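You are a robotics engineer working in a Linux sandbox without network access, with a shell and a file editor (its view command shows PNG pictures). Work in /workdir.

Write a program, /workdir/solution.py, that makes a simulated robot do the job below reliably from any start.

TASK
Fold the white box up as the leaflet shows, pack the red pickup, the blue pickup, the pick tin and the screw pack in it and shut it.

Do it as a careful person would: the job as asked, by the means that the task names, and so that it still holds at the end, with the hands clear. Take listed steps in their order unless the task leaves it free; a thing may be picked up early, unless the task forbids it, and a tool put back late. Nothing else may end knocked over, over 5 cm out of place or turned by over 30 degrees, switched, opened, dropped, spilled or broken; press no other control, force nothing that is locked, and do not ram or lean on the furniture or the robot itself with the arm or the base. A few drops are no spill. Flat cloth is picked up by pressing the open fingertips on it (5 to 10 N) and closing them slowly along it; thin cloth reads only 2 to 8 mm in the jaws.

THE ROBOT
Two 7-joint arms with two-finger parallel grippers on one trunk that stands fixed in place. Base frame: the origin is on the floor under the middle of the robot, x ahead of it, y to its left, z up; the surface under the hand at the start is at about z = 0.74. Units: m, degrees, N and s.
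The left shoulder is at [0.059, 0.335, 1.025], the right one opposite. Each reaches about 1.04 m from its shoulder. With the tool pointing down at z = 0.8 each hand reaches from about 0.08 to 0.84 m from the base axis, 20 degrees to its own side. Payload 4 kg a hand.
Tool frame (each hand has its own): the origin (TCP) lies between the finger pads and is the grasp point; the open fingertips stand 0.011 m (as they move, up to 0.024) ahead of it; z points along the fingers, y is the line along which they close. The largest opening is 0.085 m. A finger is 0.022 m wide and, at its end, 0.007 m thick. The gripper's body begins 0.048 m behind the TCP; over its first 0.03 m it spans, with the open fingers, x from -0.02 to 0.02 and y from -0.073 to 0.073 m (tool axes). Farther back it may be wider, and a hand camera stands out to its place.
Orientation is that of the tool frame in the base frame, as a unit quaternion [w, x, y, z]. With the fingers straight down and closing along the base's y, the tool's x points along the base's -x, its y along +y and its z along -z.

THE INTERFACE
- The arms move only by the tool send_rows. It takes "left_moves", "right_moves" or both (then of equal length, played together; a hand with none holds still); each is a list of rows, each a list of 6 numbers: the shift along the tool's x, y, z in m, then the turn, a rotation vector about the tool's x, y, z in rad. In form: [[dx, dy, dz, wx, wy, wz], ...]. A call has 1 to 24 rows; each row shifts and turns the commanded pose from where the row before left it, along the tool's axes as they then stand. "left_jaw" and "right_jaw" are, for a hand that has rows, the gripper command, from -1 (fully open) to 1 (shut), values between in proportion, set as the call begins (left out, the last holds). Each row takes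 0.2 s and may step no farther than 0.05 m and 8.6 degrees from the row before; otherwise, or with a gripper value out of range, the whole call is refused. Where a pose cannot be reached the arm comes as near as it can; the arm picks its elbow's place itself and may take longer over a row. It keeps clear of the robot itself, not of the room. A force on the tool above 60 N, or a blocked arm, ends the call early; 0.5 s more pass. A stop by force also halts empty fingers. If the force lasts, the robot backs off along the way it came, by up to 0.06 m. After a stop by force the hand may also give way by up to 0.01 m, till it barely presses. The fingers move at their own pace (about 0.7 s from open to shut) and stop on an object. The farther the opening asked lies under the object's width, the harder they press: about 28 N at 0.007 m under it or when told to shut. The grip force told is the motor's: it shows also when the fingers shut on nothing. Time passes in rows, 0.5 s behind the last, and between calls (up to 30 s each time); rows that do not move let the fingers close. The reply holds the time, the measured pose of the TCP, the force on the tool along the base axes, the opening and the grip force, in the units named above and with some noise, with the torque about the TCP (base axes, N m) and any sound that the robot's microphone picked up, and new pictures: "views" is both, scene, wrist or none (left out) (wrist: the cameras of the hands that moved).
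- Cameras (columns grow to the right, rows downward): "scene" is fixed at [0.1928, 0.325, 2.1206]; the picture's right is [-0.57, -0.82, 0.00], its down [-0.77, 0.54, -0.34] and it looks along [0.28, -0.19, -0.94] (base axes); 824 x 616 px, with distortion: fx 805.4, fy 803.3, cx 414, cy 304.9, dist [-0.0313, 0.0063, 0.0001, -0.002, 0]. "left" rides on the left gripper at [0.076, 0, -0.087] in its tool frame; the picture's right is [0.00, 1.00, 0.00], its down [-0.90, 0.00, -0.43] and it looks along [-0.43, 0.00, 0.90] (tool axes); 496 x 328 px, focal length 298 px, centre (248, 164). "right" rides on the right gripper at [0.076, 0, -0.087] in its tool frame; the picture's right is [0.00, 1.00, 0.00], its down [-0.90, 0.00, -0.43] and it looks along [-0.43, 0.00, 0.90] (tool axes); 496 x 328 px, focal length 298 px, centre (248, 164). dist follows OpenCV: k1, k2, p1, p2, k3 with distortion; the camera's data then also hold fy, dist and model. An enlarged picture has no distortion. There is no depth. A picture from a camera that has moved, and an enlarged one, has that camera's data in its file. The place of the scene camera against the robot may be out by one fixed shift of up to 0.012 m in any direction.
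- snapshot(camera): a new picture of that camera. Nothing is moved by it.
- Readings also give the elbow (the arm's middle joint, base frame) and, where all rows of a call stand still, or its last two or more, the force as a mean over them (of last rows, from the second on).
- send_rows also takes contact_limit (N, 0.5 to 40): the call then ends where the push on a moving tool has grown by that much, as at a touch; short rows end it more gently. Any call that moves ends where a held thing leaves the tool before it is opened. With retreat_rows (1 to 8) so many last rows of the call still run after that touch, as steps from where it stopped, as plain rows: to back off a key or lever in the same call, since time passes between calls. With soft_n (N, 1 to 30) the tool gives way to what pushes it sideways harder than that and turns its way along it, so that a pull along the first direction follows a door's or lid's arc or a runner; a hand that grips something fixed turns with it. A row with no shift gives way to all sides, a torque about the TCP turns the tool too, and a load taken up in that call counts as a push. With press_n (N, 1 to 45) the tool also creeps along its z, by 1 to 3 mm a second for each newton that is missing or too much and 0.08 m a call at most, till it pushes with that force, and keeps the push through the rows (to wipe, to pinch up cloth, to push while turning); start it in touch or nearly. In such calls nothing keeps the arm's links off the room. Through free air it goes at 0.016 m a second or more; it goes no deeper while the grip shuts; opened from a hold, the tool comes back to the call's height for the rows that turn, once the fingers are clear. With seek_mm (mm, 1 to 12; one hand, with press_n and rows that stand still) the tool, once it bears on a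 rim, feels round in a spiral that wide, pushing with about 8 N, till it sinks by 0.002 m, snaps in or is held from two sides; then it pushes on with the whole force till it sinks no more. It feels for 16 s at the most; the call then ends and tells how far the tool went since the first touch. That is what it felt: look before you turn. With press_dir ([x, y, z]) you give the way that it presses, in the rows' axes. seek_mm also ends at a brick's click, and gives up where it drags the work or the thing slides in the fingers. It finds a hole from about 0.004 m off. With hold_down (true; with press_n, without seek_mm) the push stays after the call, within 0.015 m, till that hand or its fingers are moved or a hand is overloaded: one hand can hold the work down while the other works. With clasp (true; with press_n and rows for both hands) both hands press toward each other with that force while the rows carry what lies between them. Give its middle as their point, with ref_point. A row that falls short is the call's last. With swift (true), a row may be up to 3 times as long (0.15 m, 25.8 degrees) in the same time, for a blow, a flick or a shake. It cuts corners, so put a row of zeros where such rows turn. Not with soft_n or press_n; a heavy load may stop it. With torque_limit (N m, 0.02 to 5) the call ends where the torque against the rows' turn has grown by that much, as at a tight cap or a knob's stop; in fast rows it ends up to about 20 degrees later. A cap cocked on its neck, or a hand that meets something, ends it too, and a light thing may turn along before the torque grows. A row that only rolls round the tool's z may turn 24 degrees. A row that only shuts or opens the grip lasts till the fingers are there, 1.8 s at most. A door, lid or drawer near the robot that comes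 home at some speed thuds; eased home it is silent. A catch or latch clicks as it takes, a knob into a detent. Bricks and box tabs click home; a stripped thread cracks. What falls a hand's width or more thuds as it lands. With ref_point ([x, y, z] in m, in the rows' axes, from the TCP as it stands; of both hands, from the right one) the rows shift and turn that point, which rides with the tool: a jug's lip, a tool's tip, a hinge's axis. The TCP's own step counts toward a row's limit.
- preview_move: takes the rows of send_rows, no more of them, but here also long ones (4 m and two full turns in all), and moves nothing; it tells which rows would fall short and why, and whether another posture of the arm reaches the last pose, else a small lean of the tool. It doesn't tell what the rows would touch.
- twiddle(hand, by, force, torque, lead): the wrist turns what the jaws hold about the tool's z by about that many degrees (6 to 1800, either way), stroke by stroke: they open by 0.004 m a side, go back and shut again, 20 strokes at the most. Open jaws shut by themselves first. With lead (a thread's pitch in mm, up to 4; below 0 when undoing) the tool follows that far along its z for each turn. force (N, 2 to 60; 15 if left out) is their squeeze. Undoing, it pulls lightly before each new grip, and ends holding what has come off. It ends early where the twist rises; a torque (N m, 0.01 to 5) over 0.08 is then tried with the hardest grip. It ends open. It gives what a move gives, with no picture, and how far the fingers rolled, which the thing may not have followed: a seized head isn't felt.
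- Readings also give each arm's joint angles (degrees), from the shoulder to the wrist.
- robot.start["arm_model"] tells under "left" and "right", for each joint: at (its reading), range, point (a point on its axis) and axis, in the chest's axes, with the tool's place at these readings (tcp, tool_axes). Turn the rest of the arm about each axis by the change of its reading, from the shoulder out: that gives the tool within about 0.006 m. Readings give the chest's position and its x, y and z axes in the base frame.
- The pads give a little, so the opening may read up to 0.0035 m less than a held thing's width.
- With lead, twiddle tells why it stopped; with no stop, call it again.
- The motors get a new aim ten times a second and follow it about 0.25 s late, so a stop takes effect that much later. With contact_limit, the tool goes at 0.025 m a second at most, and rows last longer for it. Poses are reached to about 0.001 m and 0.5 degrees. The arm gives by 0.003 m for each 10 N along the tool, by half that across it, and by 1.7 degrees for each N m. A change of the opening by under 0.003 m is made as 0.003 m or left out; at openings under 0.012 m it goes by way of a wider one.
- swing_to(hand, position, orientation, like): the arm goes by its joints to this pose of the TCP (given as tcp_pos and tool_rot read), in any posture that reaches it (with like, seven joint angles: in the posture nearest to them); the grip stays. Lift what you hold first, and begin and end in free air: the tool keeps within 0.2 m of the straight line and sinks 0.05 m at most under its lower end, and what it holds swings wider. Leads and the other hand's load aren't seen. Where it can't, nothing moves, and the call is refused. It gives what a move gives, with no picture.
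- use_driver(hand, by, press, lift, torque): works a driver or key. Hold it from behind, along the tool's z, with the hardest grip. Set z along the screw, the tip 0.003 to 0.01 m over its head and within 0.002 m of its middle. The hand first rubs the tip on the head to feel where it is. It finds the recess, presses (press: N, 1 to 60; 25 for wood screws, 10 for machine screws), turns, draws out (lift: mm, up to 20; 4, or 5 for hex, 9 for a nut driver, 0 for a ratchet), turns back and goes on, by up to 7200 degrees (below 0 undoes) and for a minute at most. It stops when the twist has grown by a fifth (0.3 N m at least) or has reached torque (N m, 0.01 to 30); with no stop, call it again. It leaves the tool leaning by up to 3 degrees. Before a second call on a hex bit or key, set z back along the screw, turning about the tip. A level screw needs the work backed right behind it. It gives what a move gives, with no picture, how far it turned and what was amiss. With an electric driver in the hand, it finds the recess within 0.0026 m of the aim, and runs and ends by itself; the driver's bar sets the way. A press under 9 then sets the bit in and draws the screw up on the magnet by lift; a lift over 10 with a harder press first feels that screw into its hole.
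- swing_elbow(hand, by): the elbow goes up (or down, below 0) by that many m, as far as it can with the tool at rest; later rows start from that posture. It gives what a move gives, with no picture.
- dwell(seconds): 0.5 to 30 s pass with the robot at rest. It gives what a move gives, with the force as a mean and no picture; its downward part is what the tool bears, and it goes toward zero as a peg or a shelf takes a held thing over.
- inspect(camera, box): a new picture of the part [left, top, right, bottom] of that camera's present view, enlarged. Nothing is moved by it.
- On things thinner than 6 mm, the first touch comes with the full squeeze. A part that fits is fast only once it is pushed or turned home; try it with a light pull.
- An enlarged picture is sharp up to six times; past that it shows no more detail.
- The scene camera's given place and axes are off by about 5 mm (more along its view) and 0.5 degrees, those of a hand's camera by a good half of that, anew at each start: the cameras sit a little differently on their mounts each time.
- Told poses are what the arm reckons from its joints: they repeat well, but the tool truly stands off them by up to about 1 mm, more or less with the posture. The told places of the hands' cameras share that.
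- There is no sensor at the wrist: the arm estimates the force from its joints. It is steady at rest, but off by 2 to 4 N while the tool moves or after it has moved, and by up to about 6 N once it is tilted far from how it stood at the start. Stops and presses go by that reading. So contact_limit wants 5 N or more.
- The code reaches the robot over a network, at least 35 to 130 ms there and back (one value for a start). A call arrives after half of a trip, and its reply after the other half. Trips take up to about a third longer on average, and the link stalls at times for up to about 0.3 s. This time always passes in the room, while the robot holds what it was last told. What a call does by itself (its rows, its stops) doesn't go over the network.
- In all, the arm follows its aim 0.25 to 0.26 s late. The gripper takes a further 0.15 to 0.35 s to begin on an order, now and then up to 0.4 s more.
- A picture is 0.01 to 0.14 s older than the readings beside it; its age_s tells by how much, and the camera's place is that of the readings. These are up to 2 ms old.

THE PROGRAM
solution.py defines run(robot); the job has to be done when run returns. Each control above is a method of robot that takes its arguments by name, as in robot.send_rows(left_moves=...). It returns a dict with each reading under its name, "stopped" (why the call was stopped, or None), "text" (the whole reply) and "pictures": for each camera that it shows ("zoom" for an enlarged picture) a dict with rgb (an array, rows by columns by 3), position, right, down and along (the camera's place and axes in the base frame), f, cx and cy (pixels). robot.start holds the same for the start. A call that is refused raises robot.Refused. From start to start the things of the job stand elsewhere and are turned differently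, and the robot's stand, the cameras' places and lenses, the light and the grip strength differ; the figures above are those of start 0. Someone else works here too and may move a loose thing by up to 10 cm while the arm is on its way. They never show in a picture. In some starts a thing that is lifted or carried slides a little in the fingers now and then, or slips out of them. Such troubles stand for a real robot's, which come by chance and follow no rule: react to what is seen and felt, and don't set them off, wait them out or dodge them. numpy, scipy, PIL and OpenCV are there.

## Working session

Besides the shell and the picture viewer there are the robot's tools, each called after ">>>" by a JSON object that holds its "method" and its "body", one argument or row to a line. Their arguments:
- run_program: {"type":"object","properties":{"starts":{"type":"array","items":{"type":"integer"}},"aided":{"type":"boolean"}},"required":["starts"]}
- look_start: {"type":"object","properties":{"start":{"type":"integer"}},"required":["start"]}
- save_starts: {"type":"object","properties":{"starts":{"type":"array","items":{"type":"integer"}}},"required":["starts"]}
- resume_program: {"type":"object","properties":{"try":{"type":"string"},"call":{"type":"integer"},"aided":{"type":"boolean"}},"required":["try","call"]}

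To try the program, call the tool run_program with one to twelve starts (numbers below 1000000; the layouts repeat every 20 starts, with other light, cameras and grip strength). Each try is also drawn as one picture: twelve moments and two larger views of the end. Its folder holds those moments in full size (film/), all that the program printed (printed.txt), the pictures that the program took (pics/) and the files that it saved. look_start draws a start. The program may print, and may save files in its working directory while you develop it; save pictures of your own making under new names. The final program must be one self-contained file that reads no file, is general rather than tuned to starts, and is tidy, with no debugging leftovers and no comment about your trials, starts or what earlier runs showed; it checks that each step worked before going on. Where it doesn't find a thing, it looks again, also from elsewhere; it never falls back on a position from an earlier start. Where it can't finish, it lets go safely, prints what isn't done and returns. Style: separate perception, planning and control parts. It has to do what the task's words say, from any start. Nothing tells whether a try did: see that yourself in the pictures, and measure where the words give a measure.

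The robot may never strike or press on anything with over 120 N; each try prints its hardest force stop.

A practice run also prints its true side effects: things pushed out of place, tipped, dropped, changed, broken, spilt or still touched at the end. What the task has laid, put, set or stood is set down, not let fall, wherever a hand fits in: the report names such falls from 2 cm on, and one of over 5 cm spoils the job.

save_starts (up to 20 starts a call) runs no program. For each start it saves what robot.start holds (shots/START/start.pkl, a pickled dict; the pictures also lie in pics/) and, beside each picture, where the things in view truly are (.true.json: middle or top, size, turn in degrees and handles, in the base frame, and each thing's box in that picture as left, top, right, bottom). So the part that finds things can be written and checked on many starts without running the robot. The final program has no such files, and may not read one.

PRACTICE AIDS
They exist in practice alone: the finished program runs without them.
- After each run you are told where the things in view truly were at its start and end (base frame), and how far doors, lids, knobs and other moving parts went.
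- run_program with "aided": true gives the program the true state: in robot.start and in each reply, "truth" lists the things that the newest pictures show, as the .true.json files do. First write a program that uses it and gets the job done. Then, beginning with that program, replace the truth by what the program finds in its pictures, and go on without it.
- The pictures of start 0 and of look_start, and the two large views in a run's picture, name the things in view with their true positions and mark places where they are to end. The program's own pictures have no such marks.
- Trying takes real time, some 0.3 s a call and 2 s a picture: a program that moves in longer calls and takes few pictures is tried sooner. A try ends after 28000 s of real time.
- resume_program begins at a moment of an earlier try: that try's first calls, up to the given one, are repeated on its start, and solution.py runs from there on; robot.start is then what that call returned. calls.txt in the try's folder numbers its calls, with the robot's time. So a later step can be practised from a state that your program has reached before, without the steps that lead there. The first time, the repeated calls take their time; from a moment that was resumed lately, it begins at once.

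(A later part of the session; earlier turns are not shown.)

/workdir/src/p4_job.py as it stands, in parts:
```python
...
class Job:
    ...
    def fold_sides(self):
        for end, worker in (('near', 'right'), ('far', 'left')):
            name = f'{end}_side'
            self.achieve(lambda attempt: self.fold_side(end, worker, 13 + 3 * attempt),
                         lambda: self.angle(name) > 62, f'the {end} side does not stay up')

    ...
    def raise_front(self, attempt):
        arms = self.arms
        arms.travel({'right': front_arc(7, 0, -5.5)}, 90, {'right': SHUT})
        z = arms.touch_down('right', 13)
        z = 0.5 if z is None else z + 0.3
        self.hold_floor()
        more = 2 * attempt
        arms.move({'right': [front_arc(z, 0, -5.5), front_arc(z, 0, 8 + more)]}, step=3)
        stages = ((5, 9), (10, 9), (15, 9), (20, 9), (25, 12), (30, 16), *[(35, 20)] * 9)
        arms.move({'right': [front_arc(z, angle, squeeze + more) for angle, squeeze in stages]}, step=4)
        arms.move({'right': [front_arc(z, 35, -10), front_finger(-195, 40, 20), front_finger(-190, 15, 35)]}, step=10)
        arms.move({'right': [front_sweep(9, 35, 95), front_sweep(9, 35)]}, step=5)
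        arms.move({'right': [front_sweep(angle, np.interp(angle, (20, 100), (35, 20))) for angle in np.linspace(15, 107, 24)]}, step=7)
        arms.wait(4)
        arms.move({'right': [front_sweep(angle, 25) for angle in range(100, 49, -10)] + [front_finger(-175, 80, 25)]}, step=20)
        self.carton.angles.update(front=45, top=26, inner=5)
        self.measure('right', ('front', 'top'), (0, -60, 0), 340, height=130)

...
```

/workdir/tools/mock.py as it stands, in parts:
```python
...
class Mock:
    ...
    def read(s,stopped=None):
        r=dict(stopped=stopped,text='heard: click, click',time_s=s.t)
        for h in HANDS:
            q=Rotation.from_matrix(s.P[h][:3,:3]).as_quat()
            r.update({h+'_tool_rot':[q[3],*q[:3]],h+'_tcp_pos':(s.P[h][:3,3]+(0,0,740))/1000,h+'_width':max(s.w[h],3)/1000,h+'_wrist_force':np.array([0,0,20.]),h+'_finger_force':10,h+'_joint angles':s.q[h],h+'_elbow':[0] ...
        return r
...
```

```bash
cd /workdir && cat src/p3_control.py src/aid.py; cat sm ps; cat tools/audit.py
```

```text
# --------------------------------------------------------------------------------------------
# Control: moving the arms
# --------------------------------------------------------------------------------------------

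class Arms:
    """Sends tool paths to the robot. Poses are given in `frame`, which is a pose on the bench."""

    MOST_ROWS = 24
    MOST_TURN = 8.0

    def __init__(self, robot):
        self.robot = robot
        self.reading = robot.start
        self.frame = np.eye(4)
        self.aims = {hand: tool_pose(self.reading, hand) for hand in HANDS}
        self.models = {hand: ArmModel(robot.start, hand) for hand in HANDS}
        self.clicks = 0

    def aim(self, hand):
        return inv(self.frame) @ self.aims[hand]

    def tip(self, hand):
        return apply(inv(self.frame) @ tool_pose(self.reading, hand), (0, 0, TIP))

    def width(self, hand):
        return self.reading[f'{hand}_width'] * 1000

    def force(self, hand):
        return self.frame[:3, :3].T @ self.reading[f'{hand}_wrist_force']

    def squeeze(self, hand):
        return self.reading[f'{hand}_finger_force']

    def take(self, reading):
        self.reading = reading
        self.clicks += sum(line.count('click') for line in reading['text'].splitlines() if 'heard' in line)

    def wait(self, seconds):
        self.take(self.robot.dwell(seconds=seconds))

    def grip(self, hand, opening):
        self.move({hand: [self.aim(hand)] * 2}, openings={hand: opening})

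    def nudge(self, hand, x=0, y=0, z=0, **options):
        return self.move({hand: shift(x, y, z) @ self.aim(hand)}, **options)

    def withdraw(self, hand, distance):
        self.move({hand: backed_off(self.aim(hand), distance)}, step=20)

    def move(self, paths, step=40, openings=None, touch=None):
        """Follow a pose or a list of poses with each hand named. True if it ended at a touch of `touch` N."""
        paths = {hand: [self.frame @ frame for frame in np.reshape(path, (-1, 4, 4))] for hand, path in paths.items()}
        rows = self._rows(paths, step)
        if not self._hands_clear(rows, openings or {}):
            raise Trouble('the hands would run into each other')
        return self._play(rows, openings or {}, touch)

    def travel(self, goals, height, openings=None):
        """Go to these poses through the air, one hand after the other, with the fingertips at `height` or above."""
        openings = openings or {}
        paths = {hand: transit(hand, self.aims[hand], self.frame @ goal, height) for hand, goal in goals.items()}
        for order in (list(paths), list(paths)[::-1]):
            plan = {hand: [self.aims[hand]] * (len(paths[hand]) * place) + paths[hand] for place, hand in enumerate(order)}
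            if self._hands_clear(self._rows(plan, 45), openings, 10):
                break
        else:
            raise Trouble("the hands are in each other's way")
        for hand in order:
            jaws = {hand: openings[hand]} if hand in openings else {}
            path = paths[hand]
            if hand == 'left':
                if norm(path[0][:3, 3] - self.aims[hand][:3, 3]) > 1:
                    self._play(self._rows({hand: path[:1]}, 45), {}, None)
                self._swing(hand, path[1:-1])
                path = path[-1:]
            self._play(self._rows({hand: path}, 45), jaws, None)

    def unwind(self, hand, goal):
        """Swing to a pose in the posture from which the wrist can make all the job's turns."""
        self._swing_to(hand, goal, self.models[hand].upright_posture(goal, HOME_POSTURE))

    def _swing(self, hand, path):
        """Go by the joints with the elbow up; left to itself, it strays toward the wall beside the bench."""
        way, swing = difference(self.aims[hand], path[-1])
        stride = 1 if norm(way) > 300 or norm(swing) > 1.7 else 2 if norm(way) > 150 or norm(swing) > 0.6 else 4
        joints = np.array(self.reading[f'{hand}_joint angles'])
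        for index, frame in enumerate(path, 1):
            joints = self.models[hand].upright_posture(frame, joints)
            if index % stride == 0:
                self._swing_to(hand, frame, joints)

    def _swing_to(self, hand, frame, joints):
        x, y, z, w = Rotation.from_matrix(frame[:3, :3]).as_quat()
        self.take(self.robot.swing_to(hand=hand, position=((frame[:3, 3] + (0, 0, BENCH_HEIGHT)) / 1000).tolist(),
                                      orientation=[w, x, y, z], like=joints.tolist()))
        if self.reading['stopped']:
            self._resume_from_stop({}, 0)
            raise Trouble(f"the arm was stopped ({self.reading['stopped']})")
        self.aims[hand] = frame

    def _rows(self, paths, step):
        """Both hands' paths cut into equally many short steps, beginning with their present aims."""
        rows = {hand: [self.aims[hand]] for hand in paths}
        for index in range(max(map(len, paths.values()))):
            legs = {hand: (rows[hand][-1], path[min(index, len(path) - 1)]) for hand, path in paths.items()}
            count = max(max(norm(way) / step, np.degrees(norm(swing)) / self.MOST_TURN)
                        for way, swing in (difference(*leg) for leg in legs.values()))
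            count = max(1, int(np.ceil(count - 1e-6)))
            for hand, leg in legs.items():
                rows[hand] += [blend(*leg, (k + 1) / count) for k in range(count)]
        return rows

    def _hands_clear(self, rows, openings, margin=-3):
        count = len(next(iter(rows.values())))
        gaps = []
        for index in sorted({0, *range(count - 1, 0, -max(1, count // 16))}):
            state = [(rows[hand][index] if hand in rows else tool_pose(self.reading, hand),
                      openings.get(hand, self.width(hand))) for hand in HANDS]
            gaps.append(hand_gap(*state[0], *state[1]))
        return min(gaps) >= min(margin, gaps[0] - 3, max(gaps[-1], 0) - 3)

    def _play(self, rows, openings, touch):
        count = len(next(iter(rows.values()))) - 1
        done = 0
        while done < count:
            last = min(count, done + self.MOST_ROWS)
            call = {f'{hand}_jaw': float(np.clip(1 - 2 * opening / FULL_OPENING, -1, 1)) for hand, opening in openings.items()}
            for hand, frames in rows.items():
                frames = [self.aims[hand]] + frames[done + 1:last + 1]
                call[f'{hand}_moves'] = [np.concatenate(difference(a, b)) * (1e-3, 1e-3, 1e-3, 1, 1, 1)
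                                         for a, b in zip(frames, frames[1:])]
                call[f'{hand}_moves'] = np.array(call[f'{hand}_moves']).tolist()
            if touch:
                call['contact_limit'] = touch
            self.take(self.robot.send_rows(**call))
            reason = self.reading['stopped']
            if not reason:
                self.aims.update({hand: frames[last] for hand, frames in rows.items()})
                self._check_tracking(rows)
                done = last
                continue
            number = re.search(r'row (\d+)', reason)
            done = min(last, done + int(number.group(1))) if number else last
            self._resume_from_stop(rows, done)
            if 'held thing' in reason:
                continue
            if touch and 'changed' in reason:
                return True
            raise Trouble(f'the arm was stopped ({reason})')
        return False

    def _resume_from_stop(self, rows, row):
        """A stop takes both hands' aims back to about where the hands are."""
        for hand in HANDS:
            here = tool_pose(self.reading, hand)
            if hand in rows:
                start, end = rows[hand][row - 1:row + 1]
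                way = end[:3, 3] - start[:3, 3]
                if norm(way) > 0.1:
                    here = blend(start, end, (here[:3, 3] - start[:3, 3]) @ way / (way @ way))
            self.aims[hand] = here

    def _check_tracking(self, hands):
        for hand in hands:
            way, swing = difference(self.aims[hand], tool_pose(self.reading, hand))
            if norm(way) > 30 or np.degrees(norm(swing)) > 7:
                self.aims[hand] = tool_pose(self.reading, hand)
                raise Trouble(f'the {hand} hand cannot follow its path')

    def touch_down(self, hand, depth):
        """Lower the fingertips till they touch something; their height then, or None."""
        return self.tip(hand)[2] if self.nudge(hand, z=-depth, step=2, touch=6) else None

    def press_down(self, hand, contact, force):
        """Push on what the fingers touch at the pose `contact`; the push stays till the hand is moved."""
        depth = force / 4.5
        for _ in range(2):
            self.move({hand: shift(z=-depth) @ contact}, step=4)
            depth = np.clip(depth * force / max(self.force(hand)[2], 6), 3, 24)
        self.move({hand: shift(z=-depth) @ contact}, step=4)

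    def lift_off(self, hand):
        """Take a hand that presses on the box's floor off it."""
        if self.tip(hand)[2] < 20:
            self.nudge(hand, z=45, step=10)
            self.aims[hand] = tool_pose(self.reading, hand)


# ---------------- development overlay ----------------
import pickle, builtins, sys, traceback, time, copy
np.set_printoptions(suppress=True, linewidth=220, precision=1)
def log(*a):
    with open('log.txt','a') as f: builtins.print(*a,file=f)
TN={'near_side':'left side','far_side':'right side','near_front_ear':'left front ear','far_front_ear':'right front ear','near_back_ear':'left back ear','far_back_ear':'right back ear',
    'front':'front wall','top':'wall top','inner':'inner wall','back':'back wall','lid':'lid','flap':'lid flap','near_wing':'left lid wing','far_wing':'right lid wing'}
SHORT=dict(zip(TN,'ns fs nfe ffe nbe fbe fr top in bk lid fl nw fw'.split()))
fmt=lambda v:'['+' '.join(f'{x:.1f}' for x in v)+']'
fm0=lambda v:'['+' '.join(f'{x:.0f}' for x in v)+']'
CALLS={}
class Spy:
    def __init__(s,robot): s.robot=robot; s.start=robot.start; s.Refused=robot.Refused; s.truth={}; s.fresh={}; s.n=N0; s.note(robot.start)
    def note(s,r):
        if r.get('truth'): s.fresh={t['name']:t for t in r['truth']}; s.truth.update(s.fresh)
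    def __getattr__(s,name):
        f=getattr(s.robot,name)
        def call(**k):
            j=s.job
            if j.carton: CALLS[s.n]=(s.step,pickle.dumps((j.carton.__dict__,j.items,j.arms.frame,j.arms.aims)))
            r=f(**k); s.n+=1; s.note(r); return r
        return call
    def angles(s): return {k:s.fresh['white box '+v]['now'] for k,v in TN.items() if 'white box '+v in s.fresh}
    def frame(s):
        b=s.truth['white box']; A=[(0,0)]; B=[b['centre'][:2]]; ang={k:s.truth['white box '+v]['now'] for k,v in TN.items() if 'white box '+v in s.truth}
        for k,v in TN.items():
            t=s.fresh.get('white box '+v)
            if t and 'white box' in s.fresh and (k in('near_side','far_side','front','back') or (k in('lid','flap') and abs(ang['back'])<2)): A.append(PANELS[k].pivot[:2]); B.append(t['pivot'][:2])
        A=np.array(A,float); B=np.array(B)*1000; a=A-A.mean(0); c=B-B.mean(0)
        yaw=b['yaw'] if len(A)<3 else np.clip(np.degrees(np.arctan2((a[:,0]*c[:,1]-a[:,1]*c[:,0]).sum(),(a*c).sum())),b['yaw']-.5,b['yaw']+.5)
        return level_pose(*(B.mean(0)-rz(yaw)[:2,:2]@A.mean(0)),yaw)
def caller():
    f=sys._getframe()
    while f and f.f_code.co_name!='experiment' and not (isinstance(f.f_locals.get('self'),Job) and f.f_code.co_name not in('view','look','measure','hold_floor')): f=f.f_back
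    return f'{f.f_code.co_name}:{f.f_lineno}' if f else ''
_play=Arms._play
def play(s,rows,openings,touch):
    try: return _play(s,rows,openings,touch)
    finally:
        r=s.reading; out=[]
        for h in rows:
            e=s.tip(h)-apply(s.aim(h),(0,0,TIP)); q=r[h+'_joint angles']
            out.append(f"{h[0]} {fmt(s.tip(h))} e{fm0(e)} F{fm0(s.force(h))} w{s.width(h):.0f}"+(f" g{s.squeeze(h):.0f}" if s.squeeze(h)>3 and s.width(h)>1 else '')+f" s{stretch(h,s.aims[h]):.0f} J{q[2]:.0f},{q[5]:.0f},{q[6]:.0f}"+(f" E{r['left_elbow'][1]:.2f}" if h=='left' else ''))
        if 'right_elbow' in r:
            seg=[np.linspace(np.array(r[h+'_elbow'])*1000-(0,0,BENCH_HEIGHT),apply(tool_pose(r,h),(0,0,-WRIST)),20) for h in HANDS]
            d=norm(seg[0][:,None]-seg[1],axis=2).min()
            if d<230: out.append(f'ARMS{d:.0f}')
        ang=s.robot.angles() if hasattr(s.robot,'angles') else {}
        old=getattr(s,'ang',{}); ch={k:v for k,v in ang.items() if abs(v-old.get(k,0))>2.5}; s.ang={**old,**ch}
        log(s.robot.n,caller(),' | '.join(out),'STOP '+re.sub(r'stopped in|the force on the tool','',r['stopped'])[:70] if r['stopped'] else '',*[l[:60] for l in r['text'].split('\n') if 'heard' in l],*[f'{SHORT[k]}={v:.0f}' for k,v in ch.items()])
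Arms._play=play
_sw=Arms._swing
def sw(s,hand,path):
    t=s.reading['time_s']; _sw(s,hand,path); r=s.reading
    if VERBOSE: log(s.robot.n,'swing',fm0(r[hand+'_joint angles']),f"E{r['left_elbow'][1]:.2f} {r['time_s']-t:.1f}s")
Arms._swing=sw; VERBOSE=False
_hg=hand_gap; GAPS=[]
def hand_gap(*a): GAPS.append(_hg(*a)); return GAPS[-1]
_hc=Arms._hands_clear
def hc(s,*a):
    GAPS.clear(); r=_hc(s,*a)
    if len(a)<3 and (not r or min(GAPS)<3): log('  GAP',caller(),r,fm0(GAPS))
    return r
Arms._hands_clear=hc
_view=Job.view; RECORD=[]
def view(s,hand):
    v=_view(s,hand); v.tag=f'{s.robot.n:03d}_{caller().split(":")[0]}'; v.hand=hand; v.truth=s.robot.fresh
    v.reading={k:x for k,x in s.arms.reading.items() if k not in('pictures','truth')}
    pic=dict(v.picture); pic['rgb']=cv2.imencode('.png',pic['rgb'])[1]
    ok='white box' in s.robot.fresh
    with open('views.pkl','ab') as f: pickle.dump(dict(tag=v.tag,hand=hand,picture=pic,reading=v.reading,truth=v.truth,frame=s.robot.frame() if ok else None,angles=s.robot.angles(),
        guess=None if s.carton is None else (s.carton.frame,dict(s.carton.angles)),mount=s.cameras[hand].mount,wood=s.cameras[hand].wood),f)
    return v
Job.view=view
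def state(s): return ' '.join(f'{SHORT[k]}={v:.0f}' for k,v in s.items() if abs(v)>2.5)
def pstr(F): return fmt([*F[:2,3],yaw_of(F)])
_fit=Job.fit
def fit(s,views,hinges):
    before=s.carton.frame; known='white box' in s.robot.fresh
    with open('fits.txt','a') as f: builtins.print(views[0].tag,*hinges,file=f)
    if not TRUTH:
        r=_fit(s,views,hinges)
        log('  FIT',views[0].tag,'moved',pstr(inv(before)@s.carton.frame),' '.join(f'{SHORT[k]}={s.carton.angles[k]:.0f}' for k in hinges),*(['err',pstr(inv(s.robot.frame())@s.carton.frame),'true',state(s.robot.angles())] if known else []))
        return r
    if known: s.carton.frame=s.robot.frame()
    s.carton.angles.update(s.robot.angles())
    log('  FIT',views[0].tag,pstr(s.carton.frame),'moved',pstr(inv(before)@s.carton.frame),state(s.carton.angles)); return True
Job.fit=fit
if TRUTH:
    def calibrate(s,views): s.carton.frame=s.robot.frame()
    Job.calibrate=calibrate
else:
    _cal=Job.calibrate
    def calibrate(s,views):
        _cal(s,views)
        if 'white box' in s.robot.truth: log('  CAL err',pstr(inv(s.robot.frame())@s.carton.frame),*[fmt(c.mount) for c in s.cameras.values()])
    Job.calibrate=calibrate
for _n in('choose_folding_site','choose_packing_site','choose_parking'):
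    def _w(f=globals()[_n],n=_n):
        def g(*a):
            r=f(*a); log('  PLAN',n,*((pstr(r[0]),r[1],'from',pstr(a[1]),'front',a[0].front,'wall',a[0].wall) if isinstance(r,tuple) else (pstr(r),))); return r
        return g
    globals()[_n]=_w()
def print(*a): builtins.print(*a); log('SAY',*a,[(f.name,f.lineno) for f in traceback.extract_tb(sys.exc_info()[2])][1:-1] if sys.exc_info()[2] else '')
def run(robot):
    if RESUME: robot.start['pictures']={h:{'rgb':np.full((9,9,3),99,np.uint8)} for h in HANDS}
    spy=Spy(robot); job=Job(spy); spy.job=job; t0=time.time()
    if RESUME:
        job.cameras,job.bench,job.carton,job.items,job.arms.frame,job.arms.aims=RESUME
        job.cameras={h:Camera.__new__(Camera) for h in HANDS}
        for h in HANDS: job.cameras[h].__dict__=RESUME[0][h]
        job.bench=Bench.__new__(Bench); job.bench.__dict__=RESUME[1]; job.carton=Carton(None); job.carton.__dict__=RESUME[2]
    else:
        pickle.dump({k:v for k,v in robot.start.items() if k!='pictures'}|{'pictures':{h:robot.start['pictures'][h] for h in HANDS}},open('start.pkl','wb'))
    for i,st in enumerate(job.steps()):
        name=st.name; step=lambda:job.perform(st)
        if i<FIRST or i>LAST: continue
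        spy.step=i
        if EXPERIMENT and i==FIRST: step=lambda:EXPERIMENT(job)
        log('STEP',i,name,'call',spy.n,f't={job.arms.reading["time_s"]:.0f} real={time.time()-t0:.0f}')
        if job.bench: pickle.dump((spy.n,({h:c.__dict__ for h,c in job.cameras.items()},job.bench.__dict__,job.carton.__dict__,job.items,job.arms.frame,job.arms.aims)),open(f'state{i}.pkl','wb'))
        try: step()
        except Exception as e:
            log('FAIL',i,repr(e)[:300],[(f.name,f.lineno) for f in traceback.extract_tb(e.__traceback__)][1:-1]); builtins.print('FAIL',i,repr(e)[:200])
            if not isinstance(e,Trouble): log(traceback.format_exc()[-900:])
            elif not EXPERIMENT: job.let_go()
            break
    else: builtins.print('DONE')
    CALLS[spy.n]=(spy.step,pickle.dumps((job.carton.__dict__,job.items,job.arms.frame,job.arms.aims))); pickle.dump(CALLS,open('calls.pkl','wb'))
    log('END call',spy.n,f't={job.arms.reading["time_s"]:.0f} real={time.time()-t0:.0f}',state(spy.angles()))
#!/bin/bash
# sm RUN [regex]: summary of all starts of a run
for d in $(ls -d /workdir/runs/$1_* | sort -V); do echo "== $(basename $d)"; grep -E "${2:-FAIL|END|Error}" $d/log.txt | sed -E 's/ s[0-9]+ J[-0-9,]+//g; s/ E0\.[0-9]+//g; s/  +/ /g' | cut -c1-${3:-220}; done
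#!/bin/bash
# short log
/workdir/pr ${1:-last} "${2:-.}" 400 | sed -E 's/ s[0-9]+ J[-0-9,]+//g; s/ E0\.[0-9]+//g; s/experiment:[0-9]+ //; s/\.[0-9]([] ])/\1/g; s/  +/ /g' | cut -c1-${3:-150}
"""audit RUN...: near misses in the logs"""
import sys,glob,re,collections,numpy as np
for r in sys.argv[1:]:
  for d in sorted(glob.glob(f'/workdir/runs/{r}_start*'),key=lambda s:int(s.split('start')[-1])):
    L=open(d+'/log.txt').read().split('\n'); fits=collections.Counter(); F={}; arms=999; moved=[]; err=np.zeros(3); notes=[]; smax=0; smin=999
    for l in L:
        m=re.match(r'\s+FIT \d+_(\w+) moved \[(.*?)\]',l)
        if m:
            fits[m[1]]+=1; v=np.array(m[2].split(),float)
            if np.hypot(*v[:2])>7 or abs(v[2])>2.5: moved.append(f'{m[1]}{v.round().astype(int).tolist()}')
            e=re.search(r'err \[(.*?)\]',l)
            if e and 'press_lid' not in l: err=np.maximum(err,abs(np.array(e[1].split(),float)))
        m=re.match(r'(\d+) (\w+):',l)
        if m:
            for f in re.findall(r'F\[(.*?)\]',l): F[m[2]]=max(F.get(m[2],0),np.linalg.norm(np.array(f.split(),float)))
            for s in re.findall(r' s(\d+) ',l): smax=max(smax,int(s)); smin=min(smin,int(s))
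            a=re.search(r'ARMS(\d+)',l)
            if a: arms=min(arms,int(a[1]))
            if 'STOP' in l and not('changed by' in l and m[2] in('fold_side','raise_front')): notes.append(m[1]+m[2]+':'+('held' if 'held thing' in l else 'touch' if 'changed by' in l else l.split('STOP')[1][:50]))
            if 'heard' in l and 'click' not in l: notes.append(m[1]+m[2]+':'+l.split('heard')[1][:30])
        if l.startswith(('SAY','FAIL')): notes.append(l[:200])
    base=dict(make_room=1,drag_blank=1,fold_side=2,action=2,raise_front=1,fold_front=1,fold_back_ears=1,fold_lid_part=3,pack=1,pack_item=4,lead_wings_in=1,press_lid=2)
    ordinary=dict(fold_side=45,hold_floor=40,raise_front=40,press_tabs_home=36,fold_front_ears=40,roll_inner_wall=40,drag_blank=32)
    print(d.split('/')[-1],'extra',{k:v for k,v in fits.items() if v>base.get(k,0)},'F',{k:round(v) for k,v in F.items() if v>ordinary.get(k,13)},'arms',arms,'s',smin,smax,'err',err,*moved,*notes)
```

```bash
cd /workdir && sed -n 108,175p src/p1_perception.py && python3 - <<'E'
import re
p='src/p4_job.py'; s=open(p).read()
s=s.replace("13 + 3 * attempt","17 + 3 * attempt").replace("more = 2 * attempt\n","more = 1.5 + 2 * attempt\n")
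open(p,'w').write(s)
E
./mk
```

```text
        return image[np.clip(cells[..., 1], 0, self.shape[0] - 1), np.clip(cells[..., 0], 0, self.shape[1] - 1)]

    def drawn(self, polygons, margin=0):
        image = np.zeros(self.shape, np.uint8)
        for polygon in polygons:
            cv2.fillPoly(image, [np.round(self.cells(polygon) * 16).astype(np.int32)], 1, shift=4)
        return self.distance(image > 0) <= margin

    def distance(self, mask):
        """How far each cell is from the mask."""
        return cv2.distanceTransform((~mask).astype(np.uint8), cv2.DIST_L2, cv2.DIST_MASK_PRECISE) * self.cell

    def seen(self, view, colour, z=0.0):
        """Where the view shows that colour at height z, and where it shows the bench at all."""
        pixels = view.project(raised(self.points, z))
        clear = view.sample(view.clear, pixels) > 0.99
        return (view.sample(view.masks[colour], pixels) > 0.5) & clear, clear


BENCH = Grid((60, -620), (1060, 860), 4)


def blank_polygons(frame):
    return [apply(frame, raised(panel.outline)) for panel in PANELS.values()]


def find_blank(views):
    """The rough pose of the flat blank anywhere on the bench, or None."""
    card, seen = np.sum([BENCH.seen(view, 'card', 3) for view in views], axis=0)
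    evidence = ((2 * card - seen) / np.maximum(seen, 1)).astype(np.float32)
    stamp = Grid((-280, -280), (281, 281), BENCH.cell)
    border = stamp.shape[0] // 2
    evidence = np.pad(evidence, border)
    best_score, best = 0.9, None
    for yaw in range(-180, 180, 3):
        centred = pose(rz(yaw)) @ shift(y=-64)
        polygons = blank_polygons(centred)
        inside = stamp.drawn(polygons)
        around = stamp.drawn(polygons, 20) & ~inside
        template = (inside / inside.sum() - around / around.sum()).astype(np.float32)
        _, score, _, (column, row) = cv2.minMaxLoc(cv2.matchTemplate(evidence, template, cv2.TM_CCORR))
        if score > best_score:
            best_score, best = score, shift(*BENCH.points[row, column]) @ centred
    return best


def find_item(view, name, near=None, radius=160):
    """The pose of a thing that stands on the bench or the box's floor, or None."""
    kind = ITEMS[name]
    grid = Grid((120, -560), (1000, 500), 2.5) if near is None else Grid(near[:2] - radius, near[:2] + radius, 1)
    return find_tin(view, kind, grid) if kind.length == kind.width else find_block(view, kind, grid)


def find_tin(view, kind, grid):
    """The tin is known by its black label within a golden rim."""
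    def mean(mask, inner, outer):
        ticks = np.arange(-int(outer / grid.cell), int(outer / grid.cell) + 1) * grid.cell
        radius = np.hypot(*np.meshgrid(ticks, ticks))
        ring = ((radius >= inner) & (radius <= outer)).astype(np.float32)
        return cv2.filter2D(mask.astype(np.float32), -1, ring / ring.sum(), borderType=cv2.BORDER_CONSTANT)

    black, clear = grid.seen(view, 'black', kind.height)
    gold, _ = grid.seen(view, kind.colour, kind.height)
    score = mean(black, 9, LABEL_RADIUS) - mean(black, LABEL_RADIUS + 1, kind.width / 2 - 2)
    score[(mean(gold, LABEL_RADIUS + 1, kind.width / 2 - 1) < 0.3) | (mean(clear, 0, LABEL_RADIUS + 4) < 0.98)] = 0
    if score.max() < 0.3:
        return None
    peak = norm(grid.points - grid.points.reshape(-1, 2)[score.argmax()], axis=2) < 6
```

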